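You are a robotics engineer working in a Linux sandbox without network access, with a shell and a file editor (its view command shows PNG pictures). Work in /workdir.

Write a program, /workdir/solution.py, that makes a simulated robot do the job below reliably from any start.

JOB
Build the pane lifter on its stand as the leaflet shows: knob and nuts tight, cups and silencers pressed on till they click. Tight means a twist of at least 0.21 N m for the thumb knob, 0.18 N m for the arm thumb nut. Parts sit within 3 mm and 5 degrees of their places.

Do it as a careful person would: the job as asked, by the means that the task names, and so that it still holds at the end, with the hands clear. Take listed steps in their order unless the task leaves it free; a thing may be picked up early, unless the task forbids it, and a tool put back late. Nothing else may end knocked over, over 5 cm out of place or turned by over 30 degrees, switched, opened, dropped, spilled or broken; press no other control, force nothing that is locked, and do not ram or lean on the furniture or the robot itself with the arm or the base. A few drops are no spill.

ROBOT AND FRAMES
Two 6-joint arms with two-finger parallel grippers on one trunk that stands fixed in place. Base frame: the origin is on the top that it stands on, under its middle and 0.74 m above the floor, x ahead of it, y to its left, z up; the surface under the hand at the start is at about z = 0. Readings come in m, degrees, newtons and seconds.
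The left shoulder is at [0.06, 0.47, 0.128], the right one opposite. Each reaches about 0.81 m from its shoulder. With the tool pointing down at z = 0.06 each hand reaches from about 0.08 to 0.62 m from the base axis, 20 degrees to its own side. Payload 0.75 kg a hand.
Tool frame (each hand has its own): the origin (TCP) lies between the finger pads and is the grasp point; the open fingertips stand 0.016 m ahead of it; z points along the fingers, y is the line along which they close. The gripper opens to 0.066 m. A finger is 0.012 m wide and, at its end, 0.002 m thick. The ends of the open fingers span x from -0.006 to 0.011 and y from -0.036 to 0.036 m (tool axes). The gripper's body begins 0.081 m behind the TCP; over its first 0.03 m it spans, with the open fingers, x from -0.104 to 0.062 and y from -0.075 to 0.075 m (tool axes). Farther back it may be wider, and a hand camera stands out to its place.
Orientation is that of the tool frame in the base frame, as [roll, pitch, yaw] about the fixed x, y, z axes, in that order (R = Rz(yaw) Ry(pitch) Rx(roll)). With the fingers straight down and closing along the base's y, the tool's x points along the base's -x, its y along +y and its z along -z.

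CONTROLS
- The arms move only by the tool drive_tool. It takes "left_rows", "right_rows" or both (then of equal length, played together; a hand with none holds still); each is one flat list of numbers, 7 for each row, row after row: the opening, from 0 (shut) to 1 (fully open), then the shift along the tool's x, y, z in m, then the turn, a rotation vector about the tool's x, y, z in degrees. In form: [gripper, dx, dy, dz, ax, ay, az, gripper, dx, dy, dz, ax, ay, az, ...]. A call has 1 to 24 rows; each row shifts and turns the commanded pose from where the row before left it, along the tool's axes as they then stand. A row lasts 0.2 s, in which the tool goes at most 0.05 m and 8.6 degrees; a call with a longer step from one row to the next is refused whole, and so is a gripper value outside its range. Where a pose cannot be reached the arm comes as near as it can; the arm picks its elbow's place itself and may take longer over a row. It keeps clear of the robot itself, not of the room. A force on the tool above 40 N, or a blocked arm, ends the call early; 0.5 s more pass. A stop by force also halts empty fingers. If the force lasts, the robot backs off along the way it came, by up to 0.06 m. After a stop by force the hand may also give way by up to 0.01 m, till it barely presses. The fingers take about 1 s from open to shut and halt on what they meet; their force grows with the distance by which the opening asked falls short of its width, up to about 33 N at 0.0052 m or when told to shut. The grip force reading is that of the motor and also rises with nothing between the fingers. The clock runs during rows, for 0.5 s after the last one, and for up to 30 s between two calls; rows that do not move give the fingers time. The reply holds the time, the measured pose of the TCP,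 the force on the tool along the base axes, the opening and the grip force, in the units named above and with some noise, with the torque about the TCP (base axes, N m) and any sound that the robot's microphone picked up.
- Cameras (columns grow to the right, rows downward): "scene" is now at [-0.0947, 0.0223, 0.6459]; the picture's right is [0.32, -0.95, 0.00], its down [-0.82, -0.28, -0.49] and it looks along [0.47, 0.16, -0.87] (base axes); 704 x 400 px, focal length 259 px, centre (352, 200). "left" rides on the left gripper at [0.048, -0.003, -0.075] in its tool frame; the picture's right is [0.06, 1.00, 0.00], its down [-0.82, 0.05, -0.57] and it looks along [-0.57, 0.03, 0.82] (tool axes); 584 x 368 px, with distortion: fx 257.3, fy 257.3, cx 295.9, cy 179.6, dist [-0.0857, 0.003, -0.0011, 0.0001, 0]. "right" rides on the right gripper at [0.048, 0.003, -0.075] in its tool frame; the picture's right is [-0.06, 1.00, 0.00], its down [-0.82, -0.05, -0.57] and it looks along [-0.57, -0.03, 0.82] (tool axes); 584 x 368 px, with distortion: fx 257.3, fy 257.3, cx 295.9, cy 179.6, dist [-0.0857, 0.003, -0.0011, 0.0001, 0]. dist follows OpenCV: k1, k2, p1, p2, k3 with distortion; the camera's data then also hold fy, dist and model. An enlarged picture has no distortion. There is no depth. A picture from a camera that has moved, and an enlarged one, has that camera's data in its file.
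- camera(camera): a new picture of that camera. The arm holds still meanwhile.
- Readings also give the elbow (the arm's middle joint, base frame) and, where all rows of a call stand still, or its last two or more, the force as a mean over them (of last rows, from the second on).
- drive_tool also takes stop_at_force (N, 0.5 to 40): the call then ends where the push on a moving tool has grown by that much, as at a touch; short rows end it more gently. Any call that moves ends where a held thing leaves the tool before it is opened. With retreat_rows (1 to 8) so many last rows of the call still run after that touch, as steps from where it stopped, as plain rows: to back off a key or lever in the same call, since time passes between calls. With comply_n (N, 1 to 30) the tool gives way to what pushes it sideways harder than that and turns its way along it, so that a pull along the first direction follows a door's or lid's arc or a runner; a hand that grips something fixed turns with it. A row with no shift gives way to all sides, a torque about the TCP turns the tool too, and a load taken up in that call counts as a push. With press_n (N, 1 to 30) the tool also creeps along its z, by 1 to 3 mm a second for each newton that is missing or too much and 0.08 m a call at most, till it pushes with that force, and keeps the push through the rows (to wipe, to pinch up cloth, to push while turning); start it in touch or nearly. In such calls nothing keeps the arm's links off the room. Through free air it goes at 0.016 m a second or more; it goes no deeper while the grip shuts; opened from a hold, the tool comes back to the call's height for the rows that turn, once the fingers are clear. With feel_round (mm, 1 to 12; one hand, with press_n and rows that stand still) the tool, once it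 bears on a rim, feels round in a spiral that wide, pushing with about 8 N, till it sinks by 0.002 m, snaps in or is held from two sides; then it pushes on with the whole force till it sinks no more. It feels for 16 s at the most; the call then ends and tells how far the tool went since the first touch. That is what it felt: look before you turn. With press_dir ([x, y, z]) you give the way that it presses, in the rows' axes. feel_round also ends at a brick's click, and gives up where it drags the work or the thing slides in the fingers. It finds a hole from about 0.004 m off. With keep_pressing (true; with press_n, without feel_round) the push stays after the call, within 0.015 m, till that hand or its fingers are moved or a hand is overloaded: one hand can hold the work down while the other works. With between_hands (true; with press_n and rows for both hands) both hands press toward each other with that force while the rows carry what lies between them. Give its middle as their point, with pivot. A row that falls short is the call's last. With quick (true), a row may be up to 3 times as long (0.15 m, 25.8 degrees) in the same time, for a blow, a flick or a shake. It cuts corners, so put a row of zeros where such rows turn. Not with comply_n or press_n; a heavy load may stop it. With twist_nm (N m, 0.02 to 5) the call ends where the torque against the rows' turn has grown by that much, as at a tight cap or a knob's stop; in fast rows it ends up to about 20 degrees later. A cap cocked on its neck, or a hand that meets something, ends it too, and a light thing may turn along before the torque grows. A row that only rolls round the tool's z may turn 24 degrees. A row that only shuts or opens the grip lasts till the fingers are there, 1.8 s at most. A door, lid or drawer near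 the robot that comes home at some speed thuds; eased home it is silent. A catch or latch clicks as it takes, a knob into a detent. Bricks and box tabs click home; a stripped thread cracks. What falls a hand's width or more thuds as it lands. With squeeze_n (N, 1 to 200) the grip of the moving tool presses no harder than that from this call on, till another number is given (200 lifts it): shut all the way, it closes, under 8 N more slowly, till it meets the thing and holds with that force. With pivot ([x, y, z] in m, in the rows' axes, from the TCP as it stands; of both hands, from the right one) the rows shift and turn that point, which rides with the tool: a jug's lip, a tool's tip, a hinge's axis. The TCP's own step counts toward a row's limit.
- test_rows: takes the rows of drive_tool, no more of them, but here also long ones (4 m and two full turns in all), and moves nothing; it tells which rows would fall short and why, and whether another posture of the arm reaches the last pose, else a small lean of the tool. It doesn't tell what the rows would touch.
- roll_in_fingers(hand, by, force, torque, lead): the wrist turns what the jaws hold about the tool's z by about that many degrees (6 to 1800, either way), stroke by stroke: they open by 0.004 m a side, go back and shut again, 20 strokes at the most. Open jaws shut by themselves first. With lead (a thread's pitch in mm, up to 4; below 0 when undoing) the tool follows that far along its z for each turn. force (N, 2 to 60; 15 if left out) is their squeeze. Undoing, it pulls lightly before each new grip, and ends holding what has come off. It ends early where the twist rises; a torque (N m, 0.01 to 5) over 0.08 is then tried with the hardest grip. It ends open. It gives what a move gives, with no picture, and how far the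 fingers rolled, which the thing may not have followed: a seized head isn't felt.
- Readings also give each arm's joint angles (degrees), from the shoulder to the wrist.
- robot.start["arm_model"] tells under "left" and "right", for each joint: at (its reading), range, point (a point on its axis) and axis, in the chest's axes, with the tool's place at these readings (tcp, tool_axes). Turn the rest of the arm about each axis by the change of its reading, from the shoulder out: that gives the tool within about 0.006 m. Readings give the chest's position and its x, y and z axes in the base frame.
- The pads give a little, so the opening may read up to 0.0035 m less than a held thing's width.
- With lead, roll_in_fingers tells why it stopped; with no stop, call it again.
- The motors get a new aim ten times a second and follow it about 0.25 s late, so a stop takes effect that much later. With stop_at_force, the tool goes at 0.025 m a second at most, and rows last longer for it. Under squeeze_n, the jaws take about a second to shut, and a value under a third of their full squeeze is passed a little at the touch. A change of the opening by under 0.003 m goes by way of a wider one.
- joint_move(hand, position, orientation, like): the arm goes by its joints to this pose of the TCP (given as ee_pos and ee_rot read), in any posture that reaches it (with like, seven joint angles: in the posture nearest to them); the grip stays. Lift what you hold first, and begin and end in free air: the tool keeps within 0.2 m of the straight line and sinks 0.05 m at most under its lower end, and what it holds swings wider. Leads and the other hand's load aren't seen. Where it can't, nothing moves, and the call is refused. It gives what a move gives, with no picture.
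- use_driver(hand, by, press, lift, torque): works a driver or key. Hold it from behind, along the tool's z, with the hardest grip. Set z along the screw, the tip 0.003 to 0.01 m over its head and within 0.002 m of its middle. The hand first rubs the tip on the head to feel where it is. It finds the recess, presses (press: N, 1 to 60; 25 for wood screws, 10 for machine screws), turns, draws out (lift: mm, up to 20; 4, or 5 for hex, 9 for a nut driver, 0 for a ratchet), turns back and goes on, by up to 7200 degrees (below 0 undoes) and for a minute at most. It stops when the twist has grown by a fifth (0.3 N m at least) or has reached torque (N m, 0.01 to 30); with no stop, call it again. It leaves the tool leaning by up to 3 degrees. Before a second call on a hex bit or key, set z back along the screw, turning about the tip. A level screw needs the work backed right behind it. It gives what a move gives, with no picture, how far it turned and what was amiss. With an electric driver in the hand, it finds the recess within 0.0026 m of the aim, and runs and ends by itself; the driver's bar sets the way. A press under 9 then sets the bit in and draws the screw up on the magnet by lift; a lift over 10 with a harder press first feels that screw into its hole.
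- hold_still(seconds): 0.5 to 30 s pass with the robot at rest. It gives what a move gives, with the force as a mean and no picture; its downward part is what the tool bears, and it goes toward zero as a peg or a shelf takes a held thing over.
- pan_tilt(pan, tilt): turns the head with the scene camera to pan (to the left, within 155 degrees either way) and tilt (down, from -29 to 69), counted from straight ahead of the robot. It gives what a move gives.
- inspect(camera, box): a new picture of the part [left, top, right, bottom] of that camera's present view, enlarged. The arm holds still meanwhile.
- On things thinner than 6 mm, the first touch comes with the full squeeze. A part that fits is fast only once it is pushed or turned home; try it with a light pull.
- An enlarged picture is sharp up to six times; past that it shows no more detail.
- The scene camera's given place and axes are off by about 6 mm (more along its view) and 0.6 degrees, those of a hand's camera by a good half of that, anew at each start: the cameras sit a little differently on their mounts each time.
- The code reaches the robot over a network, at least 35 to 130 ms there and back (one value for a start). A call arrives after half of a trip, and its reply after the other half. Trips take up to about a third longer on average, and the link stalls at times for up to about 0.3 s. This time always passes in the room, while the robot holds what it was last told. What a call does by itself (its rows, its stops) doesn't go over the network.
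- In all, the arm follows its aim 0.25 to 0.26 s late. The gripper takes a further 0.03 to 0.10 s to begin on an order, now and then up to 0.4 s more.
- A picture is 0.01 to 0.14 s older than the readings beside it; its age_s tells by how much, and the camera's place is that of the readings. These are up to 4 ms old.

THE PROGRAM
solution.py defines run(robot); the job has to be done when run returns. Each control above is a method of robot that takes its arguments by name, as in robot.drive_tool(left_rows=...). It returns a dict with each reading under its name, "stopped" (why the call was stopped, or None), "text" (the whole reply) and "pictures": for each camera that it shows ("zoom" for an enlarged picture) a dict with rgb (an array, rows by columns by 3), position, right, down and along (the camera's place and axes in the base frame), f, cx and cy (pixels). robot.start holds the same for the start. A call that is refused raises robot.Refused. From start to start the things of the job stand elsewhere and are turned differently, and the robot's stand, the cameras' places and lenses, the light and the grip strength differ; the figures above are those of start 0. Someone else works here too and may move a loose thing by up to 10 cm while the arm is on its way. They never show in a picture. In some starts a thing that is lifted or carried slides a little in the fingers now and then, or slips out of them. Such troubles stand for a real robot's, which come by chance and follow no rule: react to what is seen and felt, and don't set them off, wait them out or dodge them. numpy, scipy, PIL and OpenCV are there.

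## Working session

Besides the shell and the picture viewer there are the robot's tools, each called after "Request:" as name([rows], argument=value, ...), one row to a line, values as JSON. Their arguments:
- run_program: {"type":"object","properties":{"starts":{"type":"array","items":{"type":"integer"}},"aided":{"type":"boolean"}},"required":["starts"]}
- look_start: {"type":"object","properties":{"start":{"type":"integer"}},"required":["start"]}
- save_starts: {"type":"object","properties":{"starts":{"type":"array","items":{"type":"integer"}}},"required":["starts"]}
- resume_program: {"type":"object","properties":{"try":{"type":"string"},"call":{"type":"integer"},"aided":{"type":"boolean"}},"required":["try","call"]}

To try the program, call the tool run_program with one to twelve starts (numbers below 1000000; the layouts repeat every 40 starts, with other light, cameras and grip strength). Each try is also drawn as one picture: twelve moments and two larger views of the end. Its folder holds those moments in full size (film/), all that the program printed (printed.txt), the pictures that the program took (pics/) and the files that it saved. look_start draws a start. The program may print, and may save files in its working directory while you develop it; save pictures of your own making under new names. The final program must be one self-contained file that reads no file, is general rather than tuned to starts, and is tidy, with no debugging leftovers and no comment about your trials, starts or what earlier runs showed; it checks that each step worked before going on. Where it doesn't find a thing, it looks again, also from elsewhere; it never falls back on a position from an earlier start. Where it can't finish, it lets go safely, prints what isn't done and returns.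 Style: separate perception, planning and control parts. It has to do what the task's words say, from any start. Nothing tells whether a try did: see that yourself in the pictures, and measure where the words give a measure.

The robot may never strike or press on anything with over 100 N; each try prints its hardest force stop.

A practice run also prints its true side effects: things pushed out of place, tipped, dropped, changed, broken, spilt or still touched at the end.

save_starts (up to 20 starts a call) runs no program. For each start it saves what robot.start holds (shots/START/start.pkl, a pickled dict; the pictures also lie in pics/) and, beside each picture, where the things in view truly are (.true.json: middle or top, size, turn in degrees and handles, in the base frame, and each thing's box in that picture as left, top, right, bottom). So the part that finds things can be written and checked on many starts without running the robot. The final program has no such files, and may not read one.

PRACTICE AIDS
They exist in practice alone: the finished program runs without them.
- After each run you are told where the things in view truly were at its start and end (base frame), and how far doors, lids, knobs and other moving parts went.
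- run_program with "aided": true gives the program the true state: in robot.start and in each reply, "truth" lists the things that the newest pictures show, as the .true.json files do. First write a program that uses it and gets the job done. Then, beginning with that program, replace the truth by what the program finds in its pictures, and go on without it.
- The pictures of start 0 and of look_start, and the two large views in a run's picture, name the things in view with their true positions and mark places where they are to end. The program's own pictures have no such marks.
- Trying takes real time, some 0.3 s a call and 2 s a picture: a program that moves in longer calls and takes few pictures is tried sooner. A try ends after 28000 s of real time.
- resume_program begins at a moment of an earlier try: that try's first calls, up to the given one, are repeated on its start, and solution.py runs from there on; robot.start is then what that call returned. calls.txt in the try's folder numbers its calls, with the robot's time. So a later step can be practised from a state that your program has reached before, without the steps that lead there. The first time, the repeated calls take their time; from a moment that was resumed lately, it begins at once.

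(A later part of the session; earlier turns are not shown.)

```bash
cd /workdir; cat parts/g_job.py
```

```text
# ======================================================================================
# The job
# ======================================================================================

class Unfinished(Exception):
    """The job cannot be brought to its end."""


class Scout:
    """Moves the arms through free air and takes the pictures that the world model needs."""

    TABLE = np.array([(0, 0.45, 0), (0, -0.45, 0), (0.3, 0.68, 0), (0.3, -0.68, 0), (0.72, 0.6, 0), (0.72, -0.6, 0)])

    def __init__(self, robot, world, planner):
        self.world, self.planner, self.link = world, planner, Link(robot, world)
        self.hands = {arm: Hand(self.link, arm) for arm in world.arms.values()}
        self.parked = set()

    def travel(self, arm, goal):
        route = self.planner.route(arm, goal)
        if route is None:
            raise Setback(f"the {arm.side} arm has no clear route")
        self.parked.discard(arm)
        self.hands[arm].follow(route)

    def park(self, but=None):
        for arm in self.hands:
            if arm is not but and arm not in self.parked:
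                self.travel(arm, self.planner.parking(arm))
                self.parked.add(arm)

    def go(self, arm, goal):
        """Takes one arm to a pose, with the other out of its way."""
        self.park(but=arm)
        self.travel(arm, goal)

    def look(self, arm, around=False):
        """Takes a picture with the hand's camera and returns the known things in it; `around` also seeks new ones."""
        view = self.link.picture(arm.side)
        found = self.world.observe(view, arm)
        if around:
            self.world.discover(view, arm)
        return found

    def visit(self, arm, point, roll=0.0, distance=0.23):
        """Looks at a point from above, if the arm can get there."""
        goal = self.planner.viewpoint(arm, point, roll * DEGREE, distance)
        if goal is None:
            return {}
        try:
            self.hands[arm].opening = FULL_OPENING
            self.go(arm, goal)
        except Setback as setback:
            print(f"No view from there: {setback}")
            return {}
        return self.look(arm, around=True)

    def nearest_arm(self, point):
        return min(self.hands, key=lambda arm: np.linalg.norm(point - arm.linkage.shoulder))

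    def scan(self, pan=0, tilt=58):
        """Looks over the table with the scene camera, at the whole and then at enlarged tiles."""
        self.park()
        self.link.move("pan_tilt", pan=pan, tilt=tilt)
        whole = self.link.picture("scene")
        self.world.observe(whole)
        for kinds in ([LEAFLET], [STAND], [BEAM, EJECTOR, CROSS_ARM]):
            self.world.discover(whole, kinds=kinds)
        corners = whole.project(apply(inverse(whole.given_pose), self.TABLE))
        size, low, high = whole.size / 3, np.maximum(corners.min(0), 0), np.minimum(corners.max(0), whole.size)
        counts = np.ceil((high - low - size) / (size - 0.13 * whole.focal)).astype(int) + 1
        across, down = map(np.linspace, low + size / 2, high - size / 2, counts)

        def middles():
            yield from ((x, y) for y in down for x in across)
            for body in self.world.things(state="loose"):
                if not body.kind.is_round and (body.score < Finder.SURE or body.rest != "upright"):
                    yield whole.project(apply(inverse(whole.given_pose), body.middle()))

        for middle in middles():
            tile = self.enlarged("scene", whole, middle)
            self.world.observe(tile)
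            self.world.discover(tile)

    def enlarged(self, camera, whole, middle):
        """A picture of what a view shows around a pixel, three times as large."""
        size = whole.size / 3
        corner = np.clip(middle - size / 2, 0, whole.size - size)
        return self.link.picture(camera, np.r_[corner, corner + size])

    def read_label(self, body):
        """Sees by its lettering which way up a part lies, from as many sides as that takes."""
        arm = self.nearest_arm(body.middle())
        for roll in (0, 90, -90, 45, -45, 160):
            if body in self.world.bodies and body in self.visit(arm, body.middle(), roll, 0.17):
                whole = self.link.picture(arm.side)
                pose = inverse(arm.camera.pose()) @ body.pose()
                tile = self.enlarged(arm.side, whole, whole.project(apply(pose, body.kind.middle)))
                upright, inverted = tile.lettering(body.kind, inverse(tile.given_pose) @ whole.given_pose @ pose)
                if max(upright, inverted) > max(0.45, min(upright, inverted) + 0.15):
                    if inverted > upright:
                        self.world.turn_over(body)
                    body.detail = tile.focal / np.linalg.norm(pose[:3, 3])
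                    return
        print(f"The label of the {body.kind.name} could not be read")

    def calibrate(self, stand):
        """Learns each arm's errors from views of the stand and the table in several postures."""
        for arm in sorted(self.hands, key=lambda arm: arm.linkage.shoulder[1]):
            side = np.sign(arm.linkage.shoulder[1])
            for roll in (0, 90 * side, -90 * side):
                self.visit(arm, stand.middle(), roll)
            self.visit(arm, np.array([0.2, 0.24 * side, 0]), -150 * side)
            self.visit(arm, np.array([0.4, 0.36 * side, 0]))
        self.world.settle()

    def search(self, is_found):
        """Looks in ever more ways until the test holds."""
        stands = [stand.pose() for stand in self.world.things(STAND)]
        points = [apply(pose, (x, y, 0)) for pose in stands for x in (0.09, -0.09) for y in (0.09, -0.09)]
        points += [np.array([x, y, 0]) for y in (-0.5, -0.25, 0, 0.25, 0.5) for x in (0.15, 0.35, 0.55)]
        looks = [partial(self.scan, 0, 58), partial(self.scan, 30, 50), partial(self.scan, -30, 50)]
        looks += [partial(self.visit, self.nearest_arm(point), point, roll) for roll in (0, 160) for point in points]
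        for look in looks:
            if is_found():
                return True
            try:
                look()
            except Setback as setback:
                print(f"A look was given up: {setback}")
        return is_found()

    def seek(self, lost):
        """Looks for parts that have been lost: first where they last were, then over the whole table."""
        for point in [body.middle() * (1, 1, 0) for body in lost]:
            self.visit(self.nearest_arm(point), point, 0, 0.27)
        self.scan()
        self.search(self.world.is_complete)


class Job:
    """Fills the places in the leaflet's order, and tries each step anew after a setback."""

    ACTIONS = 30                     # the most picks, deliveries and repairs for one place
    OFFSETS = np.array([(0, 0), (0, 0), (9, 0), (-4.5, 8), (-4.5, -8), (-14, 0), (7, 12), (7, -12)]) * 0.1 * MM
    WIDER = -1.8                     # a second delivery tries these offsets the other way round and farther out
    GRIPPED = ((0.8, 0.3, 0.8), (0.8, 1, 0.4))                          # how far things may move, in mm and degrees
    NUDGED = (np.array([0.3, 0.3, 0.1]), np.array([0.15, 0.15, 0.3]))
    SEATED = (np.array([1, 1, 1.2]), np.array([1, 1, 1.5]))

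    def __init__(self, robot):
        self.world = World(robot.start)
        self.stand, self.places = leaflet_order()
        self.planner = Planner(self.world, self.places)
        self.scout = Scout(robot, self.world, self.planner)
        self.hands, self.link = self.scout.hands, self.scout.link
        self.deliveries = 0          # how often the held part has been brought somewhere in vain
        self.cleared = set()         # the parts that have been checked for lying in the lifter's way

    def work(self):
        if not self.scout.search(lambda: self.world.things(STAND)):
            raise Unfinished("the stand was not found")
        self.stand.body = self.world.things(STAND)[0]
        self.scout.calibrate(self.stand.body)
        self.scout.search(self.world.is_complete)
        for place in self.places:
            self.fill(place)

    def finish(self):
        """Sets down whatever is held, takes the hands away and tells what is not done."""
        for arm in self.hands:
            for _ in range(6):
                if arm.held:
                    self.attempt(self.bring, arm, True)
        for _ in range(3):
            self.attempt(self.scout.park)
        missing = [place.name for place in self.places if not place.is_done]
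        print("Not done: " + ", ".join(missing) if missing else "The pane lifter is built.")

    def first_place(self, kind):
        return min((place for place in self.places if place.kind is kind), key=lambda place: place.is_done)

    def holder(self):
        return next((arm for arm in self.hands if arm.held), None)

    def clear_site(self):
        """Sets aside the parts that the growing lifter would cover, also those that have fallen there meanwhile."""
        for _ in range(12):
            fresh = [body for body in self.world.things(state="loose") if body not in self.cleared]
            body = next(filter(self.planner.is_in_the_way, fresh), None)
            self.cleared.update(fresh[:fresh.index(body) + 1] if body else fresh)
            if body is None:
                return
            self.set_aside(body)

    def set_aside(self, body):
        """Moves a loose part to a free spot. False if it could not be taken."""
        for _ in range(3):
            if self.holder() is None and body in self.world.bodies:
                self.attempt(self.fetch, self.first_place(body.kind), [body], True)
        was_taken = self.holder() is not None
        for _ in range(3):
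            if self.holder():
                self.attempt(self.bring, self.holder(), True)
        return was_taken

    def fill(self, place):
        for _ in range(self.ACTIONS):
            if self.holder() is None:
                self.clear_site()
            arm = self.holder()
            if arm is not None:
                self.attempt(self.bring, arm, arm.held.kind is not place.kind or self.deliveries >= 2)
            elif place.body:
                self.attempt(self.mend, place)
            elif self.scout.search(lambda: self.world.things(place.kind, "loose")):
                self.attempt(self.fetch, place, self.world.things(place.kind, "loose"))
            else:
                raise Unfinished(f"no part was found for the {place.name}")
            if place.is_done:
                return
        raise Unfinished(f"the {place.name} would not go on")

    # Setbacks --------------------------------------------------------------------------

    def attempt(self, action, *arguments):
        known = list(self.world.bodies)
        try:
            action(*arguments)
        except Setback as setback:
            print(f"Setback: {setback}")
            try:
                for arm in self.hands:
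                    if arm not in self.scout.parked:
                        self.back_off(arm)
                if len(self.world.bodies) < len(known):
                    self.scout.seek([body for body in known if body not in self.world.bodies])
            except Setback as further:
                print(f"Setback while backing off: {further}")

    def back_off(self, arm):
        """Notes what a hand has lost, opens it if it is empty and lifts it clear."""
        hand = self.hands[arm]
        hand.relax()
        if arm.held and not self.still_holds(arm):
            self.world.forget(arm.held)
        if arm.held is None and hand.opening == 0:
            hand.set_opening(arm.width + FINGER_GAP)
        if arm.tool()[2, 3] < 0.16:
            self.withdraw(arm, UP * max(0.11 - arm.tool()[2, 3], self.planner.HOVER))
        self.scout.look(arm, around=True)

    def mend(self, place):
        """Looks anew at a part that was left unfinished at its place; screws it on, accepts it or takes it off."""
        body, arm = place.body, self.planner.taker(place)[1]
        for spread, roll in ((1, 0), (2, 90), (4, -90)):
            self.world.move(body, place.base.body, place.local, "mounted", spread ** 2 * scatter(*self.SEATED))
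            self.world.estimate.loosen(body, scatter(UP * place.thread / MM, 0))
            if body in self.scout.visit(arm, body.middle(), roll, 0.17):
                break
        else:
            place.body = None
            self.world.forget(body)
            raise Setback(f"the {place.name} is not at its place")
        aside, height, _ = place.misfit(body)
        if place.twist and aside < 3 * MM and height < place.thread + 2 * MM:
            self.resume_screwing(arm, place)
        elif self.link.has_clicked if place.clicks else place.is_filled():
            place.is_done = True
        else:
            place.body = None
            self.world.move(body, None, body.pose(), "loose", scatter(1, 1))
            self.fetch(place, [body])

    # Small moves -----------------------------------------------------------------------

    def withdraw(self, arm, *offsets):
        """Takes a hand away in straight lines, by way of offsets from where it stands."""
        poses = [shifted(arm.tool(), offset) for offset in (0, *offsets)]
        legs = [self.planner.line(arm, start, end) for start, end in zip(poses, poses[1:])]
        if any(joints is None for leg in legs for joints in leg):
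            raise Setback(f"the {arm.side} arm cannot rise")
        self.hands[arm].follow(legs)

    def aim(self, arm, delivery, height):
        return self.planner.carrying(arm, delivery.goal(height))

    def lower(self, arm, delivery, start, end, gently):
        """Lowers the held part from one height to another or till it rests, in short steps down to `gently`."""
        hand, goal, lag = self.hands[arm], start, 0.0
        while goal > end and lag < 2.5 * MM and not self.link.has_clicked:
            goal = max(goal - (2 * MM if goal > gently or goal < end + 5 * MM else 4 * MM), end)
            lag = -hand.step(self.aim(arm, delivery, goal))[2]
            if lag > 2.5 * MM and goal > end and not self.link.has_clicked:
                lag = -hand.step(self.aim(arm, delivery, goal), push=3)[2]

    def let_go(self, arm, opening, push=0.0):
        self.hands[arm].relax(push)
        self.hands[arm].set_opening(opening)

    def still_holds(self, arm):
        return arm.width > arm.held.grip.width * 0.6

    def check_load(self, arm):
        """Measures how the held part lies in the fingers, where it may have slid. False if it cannot be made out."""
        body = arm.held
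        if not self.still_holds(arm):
            raise Setback(f"the {body.kind.name} has slipped out of the fingers")
        self.world.let_slide(body, 1)
        view = self.link.picture(arm.side)
        self.world.refind(view, arm)
        return body in self.world.observe(view, arm)

    # Taking a part ---------------------------------------------------------------------

    def fetch(self, place, bodies, aside=False):
        if place.kind.label and not aside:
            for body in bodies:
                self.scout.read_label(body)
            if not set(bodies) <= set(self.world.bodies):
                raise Setback(f"the {place.kind.name} is not as it was seen")
        grasp = self.planner.fetch(place, bodies, aside)
        if grasp is None:
            for body in bodies:
                self.scout.visit(self.scout.nearest_arm(body.middle()), body.middle(), 0, 0.18)
            if not aside:
                any(self.set_aside(other) for other in self.planner.neighbours(bodies))
            raise Setback(f"there is no way to take a {place.kind.name}")
        self.pick(grasp)

    def pick(self, grasp):
        arm, body, hand = grasp.arm, grasp.body, self.hands[grasp.arm]
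        kind, grip = body.kind, body.grip

        def tool_at(height):
            return self.planner.near(arm, shifted(body.pose() @ grasp.local, grasp.way * height))

        self.planner.failures.setdefault(body, []).append(tool_at(0)[:3, :3])
        hand.opening = grip.opening
        self.scout.go(arm, tool_at(self.planner.HOVER))
        self.sight(arm, body)
        way_out = self.planner.way_out(grasp)
        if way_out is None:
            raise Setback(f"the way to the {kind.name} is not clear")
        for height in (28 * MM, 15 * MM, 5 * MM):
            hand.step(tool_at(height))
        self.sight(arm, body)
        hand.reach(tool_at(0), 0.7 * MM)
        hand.relax()
        hand.set_opening(0)
        if abs(arm.width - grip.width) > 2.5 * MM + 0.06 * grip.width:
            self.world.unsettle(body)
            raise Setback(f"the fingers closed to {arm.width / MM:.0f} mm, which is no {kind.name}")
        held = in_fingers(grip, inverse(arm.tool()) @ body.pose())
        self.world.move(body, arm.fingers, held, "held", grip.scatter(*self.GRIPPED))
        self.deliveries = 0
        self.withdraw(arm, *way_out)
        del self.planner.failures[body]

    def sight(self, arm, body):
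        """Makes sure by a close look that a loose part is where and what it was taken for."""
        found = self.scout.look(arm, around=True)
        if body in self.world.bodies and body not in found:
            self.world.unsettle(body)
            found = self.scout.look(arm)
        is_sunk = apply(body.pose(), body.kind.shape.corners)[:, 2].min() < -2.5 * MM
        if is_sunk or body not in found or body not in self.world.bodies:
            if body in self.world.bodies:
                self.world.forget(body)
                self.scout.look(arm, around=True)
            raise Setback(f"the {body.kind.name} is not as it was seen")

    # Bringing it somewhere -------------------------------------------------------------

    def bring(self, arm, aside):
        self.deliveries += 1
        self.link.has_clicked = False
        delivery = self.planner.deliver(arm, self.first_place(arm.held.kind), arm.held.grip, arm.held.local, aside)[1]
        if delivery is None:
            raise Setback(f"there is nowhere to bring the {arm.held.kind.name}")
        if delivery.place:
            self.mount(arm, delivery)
        else:
            self.put_down(arm, delivery)

    def put_down(self, arm, delivery):
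        body = arm.held
        self.planner.bad_spots.append(delivery.pose[:2, 3])
        self.scout.go(arm, self.aim(arm, delivery, self.planner.HOVER))
        self.check_load(arm)
        self.scout.look(arm, around=True)
        if Space(self.world).around(body.kind.shape, delivery.pose) < 8 * MM:
            raise Setback("the chosen spot on the table is taken")
        self.hands[arm].step(self.aim(arm, delivery, 20 * MM))
        self.hands[arm].reach(self.aim(arm, delivery, 7 * MM), 1 * MM, tries=2)
        self.lower(arm, delivery, 7 * MM, -6 * MM, -6 * MM)
        self.let_go(arm, arm.width + 6 * MM if delivery.spills else body.grip.opening)
        self.planner.bad_spots.clear()
        if delivery.spills:
            self.world.forget(body)
            self.withdraw(arm, -arm.tool()[:3, 2] * self.planner.HOVER)
            self.scout.visit(arm, delivery.pose[:3, 3], 0, 0.2)
            return
        body.rest, body.detail = delivery.rest, 0.0
        pose = shifted(delivery.pose, (body.pose() - delivery.pose)[:3, 3] * (1, 1, 0))
        spread = table_scatter(body.kind.rests[body.rest], (3, 3, 0.3), (0.4, 0.4, 4))
        self.world.move(body, None, pose, "loose", spread)
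        self.withdraw(arm, UP * self.planner.HOVER)
        self.sight(arm, body)

    def mount(self, arm, delivery):
        place, body = delivery.place, arm.held
        for other in self.world.things(state="mounted"):
            self.world.estimate.loosen(other, scatter(*self.NUDGED))
        self.scout.go(arm, self.planner.peeking(arm, delivery, place.entries[0] + 30 * MM))
        if not self.check_load(arm):
            raise Setback(f"the {body.kind.name} cannot be made out in the fingers")
        try:
            self.insert(arm, delivery)
        except Setback:
            self.hands[arm].relax()
            if not self.still_holds(arm):
                self.seat(place, body)
            raise
        self.seat(place, body)
        if place.twist and -arm.tool()[2, 2] > math.cos(6 * DEGREE):
            self.screw(arm, place)
        else:
            self.let_go(arm, place.kind.grip().opening, push=4 * place.clicks)
            if place.twist:
                raise Setback(f"the {place.name} has to be gripped anew to be turned")
        self.confirm(arm, place)

    def seat(self, place, body):
        place.body, body.rest = body, "upright"
        self.world.move(body, place.base.body, place.local, "mounted", scatter(*self.SEATED))

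    def confirm(self, arm, place):
        """Lifts the open hand off a part and sees whether that sits in its place."""
        self.withdraw(arm, UP * self.planner.HOVER)
        is_seen = place.body in self.scout.look(arm)
        place.is_done = self.link.has_clicked if place.clicks else is_seen and place.is_filled()
        if not place.is_done:
            raise Setback(f"the {place.name} does not seem to sit right")

    # Putting it on ---------------------------------------------------------------------

    def insert(self, arm, delivery):
        """Brings the held part down to its seat or its thread, and presses it home if it is one that clicks."""
        place = delivery.place
        for height in (28 * MM, 14 * MM):
            self.hands[arm].step(self.aim(arm, delivery, place.entries[0] + height))
        ends = [entry + 3 * MM for entry in place.entries[1:]] + [place.thread - 2 * MM]
        for entry, end in zip(place.entries, ends):
            depth = 4 * MM if place.clicks else 8 * MM if place.kind is SLEEVE else entry
            enough = max(end + 4 * MM, entry - depth)
            self.enter(arm, delivery, entry, end, enough)
        if not self.link.has_clicked:
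            self.check_load(arm)
            aside, height, angle = place.misfit(arm.held)
            if aside > 4 * MM or height > enough + 1 * MM or angle > 10 * DEGREE:
                raise Setback(f"the {place.name} has not gone on straight")
        if place.clicks:
            self.press(arm, delivery)

    def enter(self, arm, delivery, entry, end, enough):
        """Lowers the held part past a height at which it may catch, and tries a little to the side where it does."""
        hand, place = self.hands[arm], delivery.place
        is_free = entry == place.entries[0]
        for delivery.offset in self.OFFSETS * (1 if self.deliveries < 2 else self.WIDER):
            hand.reach(self.aim(arm, delivery, entry + 4 * MM), 0.8 * MM, tries=3 if is_free else 1)
            self.world.let_slide(arm.held, 0.33)
            self.scout.look(arm)
            hand.reach(self.aim(arm, delivery, entry + 2.5 * MM), 0.4 * MM, tries=4 if is_free else 1)
            self.lower(arm, delivery, entry + 2.5 * MM, end, entry - 4 * MM)
            if place.misfit(arm.held)[1] > enough and not self.link.has_clicked:
                self.feel(arm, delivery, entry, end)
            if place.misfit(arm.held)[1] < enough or self.link.has_clicked:
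                return
            hand.relax()
        raise Setback(f"the {place.name} keeps catching")

    def feel(self, arm, delivery, entry, end):
        """Rubs a part that has caught in growing circles, and follows it down where it drops in."""
        place = delivery.place
        caught = place.misfit(arm.held)[1]
        if caught > entry + 3 * MM:
            raise Setback(f"something is in the way of the {place.name}")
        for radius in (1.8 * MM, 3 * MM):
            self.hands[arm].rub(radius)
            height = place.misfit(arm.held)[1]
            if height < caught - 1.3 * MM:
                delivery.offset = (arm.held.pose() - place.seat())[:2, 3]
                self.lower(arm, delivery, height, end, entry - 4 * MM)
                return

    def press(self, arm, delivery):
        """Presses ever harder, with some rubbing in between, till the part clicks."""
        for pushes in ((6, 12, 18), (12, 24)):
            for push in pushes:
                if not self.link.has_clicked:
                    self.hands[arm].step(self.aim(arm, delivery, -1 * MM), push=push)
            if not self.link.has_clicked:
                self.hands[arm].rub(1.5 * MM)
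        if not self.link.has_clicked:
            raise Setback(f"the {delivery.place.name} does not click")

    def screw(self, arm, place):
        """Turns the gripped part on stroke by stroke until it is tight, and lets go of it."""
        hand, stroke = self.hands[arm], self.planner.STROKE
        for _ in range(14):
            is_tight = not hand.roll(stroke, twist=0.1) and self.tighten(hand, place)
            self.let_go(arm, place.kind.grip().opening)
            if is_tight:
                return
            hand.roll(-stroke)
            self.regrip(arm, place)
        raise Setback(f"the {place.name} does not get tight")

    def regrip(self, arm, place):
        hand, goal = self.hands[arm], self.planner.screwing(arm, place, heading(arm.tool()) + math.pi)
        error = goal[:3, 3] - arm.tool()[:3, 3]
        if np.hypot(*error[:2]) > 1.5 * MM or abs(error[2]) > 2.5 * MM:
            hand.reach(goal, 1 * MM, 1.8 * MM)
            hand.relax()
        hand.set_opening(0)
        if abs(arm.width - place.kind.grip().width) > 4 * MM:
            raise Setback(f"the fingers have missed the {place.name}")

    def tighten(self, hand, place):
        """Turns on in small steps. True once the twist is well over what is asked, or the fingers slip above it."""
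        twists, width = [0.0], hand.arm.width
        while len(twists) < 26 and hand.aim[5] < self.planner.STROKE + 8 * DEGREE and hand.arm.width > width - 2.5 * MM:
            hand.roll(hand.aim[5] + 3 * DEGREE)
            twists.append(hand.twist() - place.twist)
            if np.mean(twists[-2:]) > 0.11 or sum(twist > 0.05 for twist in twists) > 8:
                return True
        return False

    def resume_screwing(self, arm, place):
        hand, out = self.hands[arm], place.seat()[:3, 3] - arm.linkage.shoulder
        tool_at = partial(self.planner.screwing, arm, place, math.atan2(out[1], out[0]))
        hand.opening = place.kind.grip().opening
        self.scout.go(arm, tool_at(self.planner.HOVER))
        self.scout.look(arm)
        for height in (28 * MM, 15 * MM, 5 * MM):
            hand.step(tool_at(height))
        self.regrip(arm, place)
        hand.step(arm.tool(), push=4)
        self.seat(place, place.body)
        self.screw(arm, place)
        self.confirm(arm, place)


def run(robot):
    job = Job(robot)
    try:
        job.work()
    except (Unfinished, Setback) as reason:
        print(f"Stopping: {reason}")
    job.finish()
```

```bash
cd /workdir; cat parts/e_plan.py
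```

```text
# ======================================================================================
# Planning
# ======================================================================================

@dataclass(eq=False)
class Place:
    """Where a part belongs. Heights are counted up from its seat."""

    name: str
    kind: Kind
    base: "Place"                    # what bears the pegs or the port that it goes on
    local: np.ndarray
    entries: tuple = ()              # the heights at which it meets them
    thread: float = 0.0              # the height at which its thread begins
    twist: float = 0.0               # N m that make it tight
    clicks: bool = False
    body: Body = None                # the part that has been put there
    is_done: bool = False

    def seat(self):
        return self.base.pose() @ self.local

    def pose(self):
        return self.body.pose() if self.body else self.seat()

    def misfit(self, body):
        """How far a body lies beside the seat and above it, and by what angle it is turned from it."""
        pose = inverse(self.seat()) @ body.pose()
        angle = max(tilt(pose), 0 if self.kind.is_round else abs(wrap(heading(pose), math.pi)))
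        return np.hypot(*pose[:2, 3]), pose[2, 3], angle

    def is_filled(self):
        aside, height, angle = self.misfit(self.body)
        return aside < 2.5 * MM and abs(height) < 2.2 * MM and angle < 4.5 * DEGREE


def leaflet_order():
    """The stand, and the places in the order of the leaflet's steps."""
    def place(name, kind, base, x, z, *entries, **traits):
        local = flat(x * MM, 0, z * MM, 0 if kind.is_round else math.pi / 2)
        return Place(name, kind, base, local, tuple(entry * MM for entry in entries), **traits)

    sides = {"left": 1, "right": -1}
    stand = Place("stand", STAND, None, np.eye(4))
    beam = place("main beam", BEAM, stand, 0, 50, 45.5, 17)
    ejector = place("ejector", EJECTOR, stand, 0, 62, 33.5, 5)
    knob = place("thumb knob", KNOB, stand, 0, 84, 11.5, thread=8 * MM, twist=0.21)
    arms = [place(f"{side} cross arm", CROSS_ARM, beam, way * STUD, 12, 24, 4) for side, way in sides.items()]
    nuts = [place(f"{side} thumb nut", NUT, beam, way * STUD, 24, 11.4, thread=5.5 * MM, twist=0.18)
            for side, way in sides.items()]
    silencers = [place(f"{side} silencer", SILENCER, ejector, way * PORT, 12.8, 9.2, clicks=True)
                 for side, way in sides.items()]
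    posts = [(f"{end} {side}", arm, x) for side, arm in zip(sides, arms) for end, x in (("far", -POST), ("near", POST))]
    sleeves = [place(f"{name} sleeve", SLEEVE, arm, x, 15.7, 34.3) for name, arm, x in posts]
    cups = [place(f"{name} cup", CUP, arm, x, 40, 10, clicks=True) for name, arm, x in posts]
    return stand, [beam, ejector, knob, *arms, *nuts, *silencers, *sleeves, *cups]


def in_fingers(grip, pose):
    """A part's pose in the tool frame once the fingers have centred and squared it."""
    pose = pose @ grip.pose
    axes = about_y(math.atan2(pose[0, 2], pose[2, 2])) @ about_z(math.pi * (pose[1, 1] < 0))
    return frame(pose[:3, 3] * (1, 0, 1), axes) @ inverse(grip.pose)


def gripping(kind, grip, pose, yaw, lean):
    """The tool's pose at a part, with the fingertips clear of what the part lies on."""
    axes = downward(yaw, lean)
    tool = frame(apply(pose, grip.point) - axes @ (grip.pad, 0, FINGERTIP - grip.bite), axes)
    tips = apply(tool, [(-4 * MM, 0, FINGERTIP), (11 * MM, 0, FINGERTIP)])
    return shifted(tool, UP * max(apply(pose, kind.shape.corners)[:, 2].min() + 2.5 * MM - tips[:, 2].min(), 0))


def cheapest(candidates, price):
    """Of candidates (least cost, choice), the (cost, choice) that is cheapest with its further price added."""
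    best = (math.inf, None)
    for least, choice in sorted(candidates, key=lambda candidate: candidate[0]):
        if least >= best[0] - 0.03:
            break
        cost = least + price(choice)
        if cost < best[0]:
            best = (cost, choice)
    return best


class Space:
    """Points on everything that stands in the way."""

    FAR, LINK_RADIUS = 30 * MM, 40 * MM
    SHY = 26 * MM                    # the robot keeps the gripper's body so far from itself

    def __init__(self, world, without=None, planned=()):
        things = [(body.kind, body.pose()) for body in world.bodies if body is not without and body.state != "held"]
        things += [(place.kind, place.seat()) for place in planned if place.body is None]
        self.points = np.vstack([apply(pose, kind.skin) for kind, pose in things])
        self.high = self.points[self.points[:, 2] > 70 * MM]
        self.apart = self.points         # without what the part that is to be lifted already leans on
        if without:
            self.apart = self.points[without.kind.shape.gaps(apply(inverse(without.pose()), self.points)) > 7 * MM]
        self.robot = np.vstack([apply(body.pose(), body.kind.skin) for body in world.things(state="robot")])

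    def around(self, shape, pose):
        return shape.distance(apply(inverse(pose), self.points), self.FAR)

    def clearance(self, arm, joints, tool, opening, load=None):
        """The room around the hand and the forearm, and around a load given as (kind, pose in the tool frame)."""
        shoulder, _, elbow, wrist = arm.linkage.chain(joints)[1][:4]
        room = min(self.around(finger_shape(opening), tool), self.around(GRIPPER_BODY, tool),
                   apply(tool, GRIPPER_BODY.corners)[:, 2].min())
        room = min(room, GRIPPER_BODY.distance(apply(inverse(tool), self.robot), self.FAR + self.SHY) - self.SHY,
                   np.hypot(*(wrist - shoulder)[:2]) - 0.135)
        along = np.clip((self.high - wrist) @ (elbow - wrist) / arm.linkage.fore ** 2, 0, 0.8)
        gaps = np.linalg.norm(self.high - wrist - along[:, None] * (elbow - wrist), axis=1)
        room = min(room, gaps.min() - self.LINK_RADIUS)
        if load:
            shape, pose = load[0].shape, tool @ load[1]
            upper_arm = apply(inverse(pose), np.linspace(shoulder, elbow, 12))
            room = min(room, shape.distance(apply(inverse(pose), self.apart), self.FAR),
                       shape.distance(upper_arm, 0.1) - self.LINK_RADIUS)
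        return room


@dataclass
class Grasp:
    arm: Arm
    body: Body
    local: np.ndarray                # the tool's pose in the body's frame
    way: np.ndarray                  # the direction from which the hand comes


@dataclass
class Delivery:
    """Where a held part goes: into its place, spun about its axis, or else onto the table."""

    pose: np.ndarray
    place: Place = None
    spin: np.ndarray = None
    rest: str = "upright"
    spills: bool = False             # whether it has yet to fall into that rest
    offset: tuple = (0.0, 0.0)       # by so much it is aimed beside the place

    def goal(self, height):
        return shifted(self.place.seat() @ self.spin if self.place else self.pose, (*self.offset, height))


class Planner:
    """Chooses arms, grasps, places on the table and routes. Costs are in units of about one handover."""

    LEANS = np.radians([0, 15, -15, 30, -30, 45, -45])
    TURNS = np.radians(np.arange(0, 360, 15))
    HOVER = 45 * MM                  # the hand looks from so far above its goal
    SKIM = 7 * MM                    # a part is drawn out from under another so high above the table
    STROKE = 158 * DEGREE            # screwing turns the last joint from minus this to this
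    ROLL = 171 * DEGREE              # routes keep it within this
    RANKS = {"upright": 0, "lying": 4, "edge": 4.5, "inverted": 8}      # the cost of standing a part up from each rest

    def __init__(self, world, places):
        self.world, self.places = world, places
        self.takers = {}             # place: what mounting its part costs at best, and with which arm
        self.failures = {}           # body: the tool axes with which grasping it has failed
        self.bad_spots = []          # where setting down the held part has failed

    def joints(self, arm, tool, reserve=0.0):
        """The joint angles for a pose, or None unless they keep clear of the arm's limits."""
        joints = arm.joints_for(tool)
        if not arm.linkage.allows(joints, (3 + 3 * reserve) * DEGREE) or joints[4] < (12 + 8 * reserve) * DEGREE:
            return None
        return joints if joints[2] - arm.linkage.crank > (21 + 3 * reserve) * DEGREE else None

    def eased(self, arm, tool, most=12, reserve=0.0):
        """The pose, leaned about the fingertips by as few degrees as bring it within reach; else None."""
        tip = apply(tool, UP * FINGERTIP)
        axis = unit(np.cross(tip - arm.linkage.shoulder, UP))
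        way = 1 if arm.linkage.stretch(tool) > 0.95 else -1 if tool[2, 2] > -0.9 else 0
        for lean in way * np.arange(0, most + 0.1, 0.5) if way else (0,):
            pose = turned(tool, turn(axis * lean * DEGREE), tip)
            if arm.linkage.stretch(pose) < 1.01 and self.joints(arm, pose, reserve) is not None:
                return pose
        return None

    def near(self, arm, tool):
        """The pose, eased where it has to be."""
        pose = self.eased(arm, tool)
        return tool if pose is None else pose

    def carrying(self, arm, pose):
        """The tool's pose that puts the held part at a pose."""
        tool = self.near(arm, pose @ inverse(arm.held.local))
        return shifted(tool, (pose - tool @ arm.held.local)[:3, 3])

    def strain(self, arm, tool, care=1.0):
        """What a pose costs by its lean and, as far as care is needed, by the arm's stretch and the camera's slant."""
        lean = math.acos(max(min(-tool[2, 2], 1), -1)) / DEGREE
        slant = math.acos(max(min(-tool[2, :3] @ arm.mount[:3, 2], 1), -1)) / DEGREE
        stretch = arm.linkage.stretch(tool)
        if lean > 56 or stretch > 1.03:
            return math.inf
        imprecision = 0.4 * (max(slant - 40, 0) / 25) ** 2 + (max(stretch - 0.93, 0) / 0.075) ** 2
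        return 0.3 * (lean / 30) ** 2 + care * imprecision

    def crowding(self, arm, space, tools, opening, load, reserve):
        """What it costs to pass through poses by how tight they are. The load counts from the second on."""
        room = math.inf
        for index, tool in enumerate(tools):
            if tool is None:
                return math.inf
            room = min(room, space.clearance(arm, arm.joints_for(tool), tool, opening, load if index else None))
            if room < (1 + reserve) * MM:
                return math.inf
        return 1.2 * max(1 - room / (12 * MM), 0) ** 2

    def column(self, arm, tool, rises, reserve, way=UP, give=0):
        """Poses above one another. The lowest may be eased by `give` degrees, the higher ones by more."""
        return (self.eased(arm, shifted(tool, way * rise), give + rise / (6 * MM), reserve) for rise in rises)

    # Taking a part ---------------------------------------------------------------------

    def grasps(self, body, slide):
        """All poses of the tool in which the fingers close level across the body, so far from its middle."""
        kind, pose = body.kind, body.pose() @ flat(slide, 0)
        if kind.is_round and abs(pose[2, 2]) > math.cos(25 * DEGREE):
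            yaws = [yaw for yaw in self.TURNS if abs(about_z(yaw)[:, 1] @ pose[:3, 2]) < 0.1]
        else:
            along = pose[:3, 2 if kind.is_round or body.rest == "edge" else 0]
            yaws = math.atan2(along[1], along[0]) + np.array([0, math.pi])
        return [gripping(kind, body.grip, pose, yaw, lean) for yaw in yaws for lean in self.LEANS]

    def take(self, body, onward, planned=(), reserve=1):
        """The cheapest (cost, Grasp) for a body, given what it costs to go on with it: onward(arm, body, held)."""
        space, candidates = Space(self.world, body, planned), []
        slides = [0] if reserve == 1 or body.kind.is_round else [0, -25 * MM, 25 * MM]
        for slide, tool in ((slide, tool) for slide in slides for tool in self.grasps(body, slide)):
            local = inverse(body.pose()) @ tool
            held = in_fingers(body.grip, inverse(local))
            repeats = sum(np.trace(axes.T @ tool[:3, :3]) > 2.75 for axes in self.failures.get(body, []))
            for arm in self.world.arms.values():
                cost = self.strain(arm, tool) + 0.7 * (repeats + (slide != 0))
                if cost < math.inf:
                    candidates.append((cost + onward(arm, body, held), Grasp(arm, body, local, UP)))
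                    if tool[2, 2] > -0.9:
                        slanted = unit(UP / 4 - tool[:3, 2])
                        candidates.append((candidates[-1][0] + 0.5, Grasp(arm, body, local, slanted)))

        return cheapest(candidates, lambda grasp: self.tightness(grasp, space, reserve)[0])

    def tightness(self, grasp, space, reserve):
        """What a grasp costs by how little room there is on the way down and up, and the sidestep that it needs."""
        arm, body, held = grasp.arm, grasp.body, inverse(grasp.local)
        if GRIPPER_BODY.distance(apply(held, body.kind.skin), Space.FAR) < 6 * MM:
            return math.inf, None
        tool, rises = body.pose() @ grasp.local, (0, 0.012, 0.028, self.HOVER, 0.07)
        is_on_pegs = apply(body.pose(), body.kind.shape.corners)[:, 2].min() > 40 * MM

        def price(offset, heights, way, load=None if is_on_pegs else (body.kind, held)):
            tools = self.column(arm, shifted(tool, offset), heights, reserve, way, 1 - reserve)
            return self.crowding(arm, space, tools, body.grip.opening, load, reserve)

        def sidestep_price(step):
            across = price(UP * self.SKIM, np.linspace(0, np.linalg.norm(step), 5), unit(step))
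            return across if across == math.inf else max(across, price(UP * self.SKIM + step, rises, UP))

        straight = price(0, rises, grasp.way)
        if straight < math.inf or reserve == 1:
            return straight, None
        steps = [length * about_z(yaw)[:, 0] for length in (30 * MM, 60 * MM) for yaw in self.TURNS[::3]]
        down = price(0, rises, grasp.way, load=None)
        return cheapest([(down + 15 * np.linalg.norm(step), step) for step in steps], sidestep_price)

    def way_out(self, grasp):
        """The offsets by which to lift a part, clear of what hangs over it and of the arms' bases; None if none do."""
        cost, sidestep = self.tightness(grasp, Space(self.world, grasp.body), reserve=0)
        if cost == math.inf:
            return None
        if sidestep is not None:
            return [UP * self.SKIM, UP * self.SKIM + sidestep, UP * self.HOVER + sidestep]
        skin = apply(grasp.body.pose(), grasp.body.kind.skin)
        outward = np.vstack([skin - base.pose()[:3, 3] for base in self.world.things(ARM_BASE)]) * (1, 1, 0)
        nearest = min(outward, key=np.linalg.norm)
        return [self.HOVER * (grasp.way + 0.35 * unit(nearest) * (np.linalg.norm(nearest) < 0.122))]

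    def fetch(self, place, bodies, aside=False):
< truncated lines 282-283 >
...       known = {}

        def onward(arm, body, held):
            key = (arm, body.rest, *np.round(12 * held[:3, 2]))
            if key not in known:
                known[key] = self.deliver(arm, place, body.grip, held, aside, reserve=1)[0]
            return known[key]

        def preference(cost, grasp):
            spans = [np.linalg.norm(grasp.body.middle() - arm.linkage.shoulder) for arm in self.world.arms.values()]
            return cost - 0.2 * max(spans) + 2 * max(1.25 - grasp.body.score, 0)

        for reserve in (1, 0.3):
            options = [option for option in (self.take(body, onward, reserve=reserve) for body in bodies) if option[1]]
            if options:
                return min(options, key=lambda option: preference(*option))[1]
        return None

    def is_in_the_way(self, body):
        """Whether the parts mounted before it would leave the hand too little room to take a body."""
        last = max(index for index, place in enumerate(self.places) if place.kind is body.kind)
        gaps = [cKDTree(apply(place.seat(), place.kind.skin)).query(apply(body.pose(), body.kind.skin))[0].min()
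                for place in self.places[:last] if place.body is None]
        if not 8 * MM < min(gaps, default=1) < 0.13:
            return min(gaps, default=1) <= 8 * MM
        later = self.take(body, lambda *_: 0, self.places[:last])[0]
        return later > 0.7 and later >= self.take(body, lambda *_: 0)[0] + 0.3

    def neighbours(self, bodies):
        """The other loose parts that lie close to these, the closest first."""
        skins = cKDTree(np.vstack([apply(body.pose(), body.kind.skin) for body in bodies]))
        gaps = {other: skins.query(apply(other.pose(), other.kind.skin))[0].min()
                for other in self.world.things(state="loose") if other not in bodies}
        return sorted((other for other in gaps if gaps[other] < 70 * MM), key=gaps.get)

    # Bringing it somewhere -------------------------------------------------------------

    def deliver(self, arm, place, grip, held, aside=False, reserve=0):
        """The cheapest (cost, Delivery) for a part that the arm holds so."""
        if aside:
            return self.setting_down(arm, place.kind, grip, held, None, reserve)
        direct = self.mounting(arm, place, held, reserve)
        if direct[0] < 1:
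            return direct
        further, taker = self.taker(place)
        cost, delivery = self.setting_down(arm, place.kind, grip, held, taker, reserve)
        return (cost + further, delivery) if cost + further + 0.3 * (1 - reserve) < direct[0] else direct

    def mounting(self, arm, place, held, reserve):
        space, seat, candidates = Space(self.world), place.seat(), []
        if -held[2, 2] < math.cos((10 if place.twist else 38 if place.clicks else 56) * DEGREE):
            return math.inf, None
        out = seat[:3, 3] - arm.linkage.shoulder
        for angle in self.TURNS if place.kind.is_round else (0, math.pi):
            spin = flat(0, 0, 0, angle)
            tool = seat @ spin @ inverse(held)
            cost = self.strain(arm, shifted(tool, UP * place.entries[0]), care=2)
            if place.twist:          # the first stroke should be a whole one
                roll = wrap(math.atan2(out[1], out[0]) + math.pi - heading(tool))
                cost += max(abs(roll + self.STROKE) - 10 * DEGREE, 0) / (60 * DEGREE)
            else:                    # the camera should see what bears the part
                cost += 0.08 * (1 - tool[:2, 0] @ unit(place.base.pose()[:2, 3] - seat[:2, 3]))
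            candidates.append((cost, Delivery(seat @ spin, place, spin)))

        def price(delivery):
            rises = (0, place.entries[0] / 2, place.entries[0], place.entries[0] + 0.03)
            tools = list(self.column(arm, delivery.pose @ inverse(held), rises, reserve, give=5 - reserve))
            if any(tool is None for tool in tools):
                return math.inf
            bent = np.linalg.norm(difference(delivery.pose @ inverse(held), tools[2])[3:]) / DEGREE
            if bent > (6 if place.twist else 1.6) - reserve:
                return math.inf
            return 0.1 * bent + self.crowding(arm, space, tools, place.kind.grip().opening, None, reserve) / 3

        return cheapest(candidates, price)

    def peeking(self, arm, delivery, height):
        """The tool's pose above a place, drawn back till the camera sees past a round part to what it goes on."""
        tool, body, space = self.carrying(arm, delivery.goal(height)), arm.held, Space(self.world)
        back = -15 * MM * unit(tool[:3, 0] * (1, 1, 0))
        for _ in range(4 * body.kind.is_round):
            to_part = inverse(tool @ body.local)
            eye, peg = (to_part @ tool @ arm.mount)[:3, 3], (to_part @ delivery.goal(delivery.place.entries[0]))[:3, 3]
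            further = self.eased(arm, shifted(tool, back))
            if not body.kind.shape.hides(eye, peg[None], 6 * MM)[0] or further is None:
                break
            if space.clearance(arm, arm.joints_for(further), further, body.grip.opening) < 12 * MM:
                break
            tool = further
        return tool

    def screwing(self, arm, place, yaw, height=0.0):
        """The tool's pose at a part that is on its thread, or so high above it."""
        pose = shifted(place.seat(), UP * (place.thread / 3 + height))
        return self.near(arm, gripping(place.kind, place.kind.grip(), pose, yaw, 0))

    def taker(self, place):
        """What it costs at best to mount a part, and the arm that can do so."""
        if place not in self.takers:
            grip = place.kind.grip()
            tools = [gripping(place.kind, grip, np.eye(4), 0, lean) for lean in self.LEANS[:5]]
            holds = [in_fingers(grip, inverse(tool)) for tool in tools]
            self.takers[place] = min(((min(self.mounting(arm, place, held, 1)[0] for held in holds), arm)
                                      for arm in self.world.arms.values()), key=lambda option: option[0])
        return self.takers[place]

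    def free_spots(self, arm, kind, taker, space):
        """Spots on the table with their costs and distances from the arm's shoulder, the cheapest first."""
        spots = np.mgrid[0.08:0.52:0.02, -0.4:0.41:0.02].reshape(2, -1).T
        room = cKDTree(space.points[:, :2]).query(spots)[0] - kind.span / 2
        own, other = (np.linalg.norm(spots - one.linkage.shoulder[:2], axis=1) for one in (arm, taker or arm))
        costs = np.maximum(1 - room / 0.06, 0) ** 2 + 0.3 * own + 10 * np.maximum(other - 0.52, 0)
        costs += 10 * np.maximum(0.28 - np.minimum(own, other), 0)
        costs += 0.7 * sum(np.linalg.norm(spots - spot, axis=1) < 0.05 for spot in self.bad_spots)
        return [(spots[index], costs[index], own[index]) for index in np.argsort(costs)
                if room[index] > 0.02 and other[index] < 0.66]

    def setting_down(self, arm, kind, grip, held, taker, reserve):
        """The cheapest way onto the table, as upright as can be: for an arm that takes it again, or else aside."""
        space = Space(self.world, planned=() if taker else self.places)
        spots, candidates = self.free_spots(arm, kind, taker, space), []
        ways = [(*way, False) for way in kind.rests.items()] + ([(*grip.spill, True)] if grip.spill else [])
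        ways += [(rest, pose @ flat(0, 0, 0, math.pi), spills) for rest, pose, spills in ways[1:]]
        for rest, resting, spills in ways:
            tool = resting @ inverse(held)
            if tool[2, 2] > -math.cos(56 * DEGREE) or (abs(tool[2, 1]) > 0.2 and not spills):
                continue
            reach = 0.57 + arm.linkage.hand * np.hypot(*tool[:2, 2])
            for spot, cost, _ in [entry for entry in spots if entry[2] < reach][:30]:
                for yaw in self.TURNS[::2]:
                    pose = flat(*spot, 0, yaw) @ resting
                    strain = self.strain(arm, pose @ inverse(held), care=0.2)
                    candidates.append((1 + self.RANKS[rest] + cost + strain, Delivery(pose, rest=rest, spills=spills)))

        def price(delivery):
            tools = self.column(arm, delivery.pose @ inverse(held), (0, 0, 0.02, self.HOVER), reserve)
            cost = self.crowding(arm, space, tools, grip.opening, (kind, held), reserve)
            if cost < math.inf and not reserve and delivery.rest in {"lying", "edge"} - set(kind.grips):
                cost += min(1.5, self.righting(taker or arm, kind, delivery.pose, space),
                            self.righting(arm, kind, delivery.pose, space) + 0.7)
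            return cost

        return cheapest(candidates, price)

    def righting(self, arm, kind, pose, space):
        """What it costs to take a part that lies so from the side of its top, as the hand must to stand it up."""
        yaw, grip = math.atan2(pose[1, 2], pose[0, 2]), kind.grip()
        tools = [gripping(kind, grip, pose, yaw + spin, lean * DEGREE) for spin, lean in ((0, -45), (math.pi, 45))]
        columns = [self.column(arm, tool, (0, 0.07), 1.5) for tool in tools]
        return min(self.crowding(arm, space, column, grip.opening, None, 1) for column in columns)

    # Moving through free air -----------------------------------------------------------

    def at_radius(self, arm, tool, least, most):
        """The pose shifted toward or away from the arm's shoulder till it lies within these distances of it."""
        out = (tool[:3, 3] - arm.linkage.shoulder) * (1, 1, 0)
        return shifted(tool, unit(out) * np.clip(np.linalg.norm(out), least, most) - out)

    def unwound(self, arm, tool):
        """The pose, rolled back where the last joint would stand at its end."""
        joints = arm.joints_for(tool)
        roll = 0.0 if joints is None else joints[5]
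        return tool @ flat(0, 0, 0, np.clip(roll, -self.ROLL, self.ROLL) - roll)

    def within_reach(self, arm, tool):
        """The joint angles for a pose, or for the nearest that the arm reaches on the way to an easy one."""
        nearer = self.at_radius(arm, tool, 0.36, 0.36)
        upright = frame(nearer[:3, 3], turn(np.cross(tool[:3, 2], -UP)) @ tool[:3, :3])
        for easy in (nearer, upright):
            step = difference(tool, easy)
            for share in np.linspace(0, 1, int(np.linalg.norm(step * (1, 1, 1, 0.2, 0.2, 0.2)) / 0.005) + 1):
                pose = self.eased(arm, self.unwound(arm, tool @ nudge(step * share)))
                if pose is not None:
                    return arm.joints_for(pose)
        return None

    def line(self, arm, start, end):
        """Joint angles along the straight line between two poses."""
        step = difference(start, end)
        count = math.ceil(max(np.linalg.norm(step[:3]) / 0.02, np.linalg.norm(step[3:]) / (7 * DEGREE), 1e-6))
        return [self.within_reach(arm, start @ nudge(step * (index + 1) / count)) for index in range(count)]

    def raised(self, arm, tool, height):
        """The pose lifted to a height, and rolled back by what the last joint would overrun on the way."""
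        top = shifted(tool, UP * max(height - tool[2, 3], 0))
        low, high = (self.within_reach(arm, pose) for pose in (tool, top))
        if low is None or high is None:
            return top
        roll, limit = low[5] + wrap(high[5] - low[5]), max(abs(low[5]), 168 * DEGREE)
        return top @ flat(0, 0, 0, np.clip(roll, -limit, limit) - roll)

    def route(self, arm, goal):
        """The legs of the lowest clear route to a pose: up, across and down. None if there is none."""
        space, start = Space(self.world), arm.tool()
        load = arm.held and (arm.held.kind, arm.held.local)
        lowest = max(start[2, 3], goal[2, 3]) if np.linalg.norm(start[:3, 3] - goal[:3, 3]) < 0.15 else 0.08
        heights = [lowest] + [height for height in (0.12, 0.16, 0.19, 0.22, 0.26, 0.31) if height > lowest]
        best, opening = (3 * MM, None), round(arm.width, 3)
        at_start = space.clearance(arm, arm.readings, start, opening, load)
        for height in heights:
            for radii in ((0, 1), (0.3, 0.46), (0.34, 0.36)):
                tops = [self.raised(arm, pose, height) for pose in (start, goal)]
                across = self.crossing(arm, tops, radii, height)
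                if across is None:
                    continue
                room = math.inf
                for index, joints in list(enumerate(across))[::-1]:
                    here = space.clearance(arm, joints, arm.tool(joints), opening, load)
                    if index > 2 or here < at_start - 3 * MM:        # a tight spot may be left
                        room = min(room, here)
                    if room <= best[0]:
                        break
                legs = [self.line(arm, start, tops[0]), across, self.line(arm, tops[1], goal)]
                if room > best[0] and all(joints is not None for leg in legs for joints in leg):
                    best = (room, [leg for leg in legs if len(leg) > 1 or leg is legs[2]])
                if best[0] > 18 * MM:
                    return best[1]
        return best[1]

    def crossing(self, arm, ends, radii, height):
        """Joint angles from one pose to the other, by the joints, no lower than a height and between two radii."""
        stations = [ends[0], *(self.at_radius(arm, end, *radii) for end in ends), ends[1]]
        stations = [self.within_reach(arm, station) for station in stations]
        if any(station is None for station in stations):
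            return None
        path = stations[:1]
        for start, end in zip(stations, stations[1:]):
            change = difference(arm.tool(start), arm.tool(end))
            count = math.ceil(max(np.linalg.norm(change[:3]) / 0.033, np.abs(end - start).max() / (7 * DEGREE)))
            for share in (np.arange(count) + 1) / max(count, 1):
                tool = arm.tool(start + share * (end - start))
                path.append(self.within_reach(arm, shifted(tool, UP * max(height - tool[2, 3], 0))))
        return None if any(joints is None for joints in path) else path

    def parking(self, arm):
        return frame(arm.linkage.shoulder * (1, 1, 0) + (0.26, 0, 0.3), downward(0))

    def viewpoint(self, arm, point, roll, distance=0.23):
        """A pose with a clear view of a point, the hand rolled by an angle from its usual stance, or None."""
        out = point - arm.linkage.shoulder
        space = Space(self.world)
        for lean in np.radians([0, 20, -20, -35] if np.hypot(*out[:2]) < 0.45 else [20, 0, 35]):
            axes = downward(math.atan2(out[1], out[0]), lean) @ about_z(roll)
            ahead = arm.mount[:3, 3] + (-distance / 3, 0, distance)
            joints = self.within_reach(arm, frame(point - axes @ ahead, axes))
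            if joints is not None and space.clearance(arm, joints, arm.tool(joints), FULL_OPENING) > 25 * MM:
                return arm.tool(joints)
        return None
```

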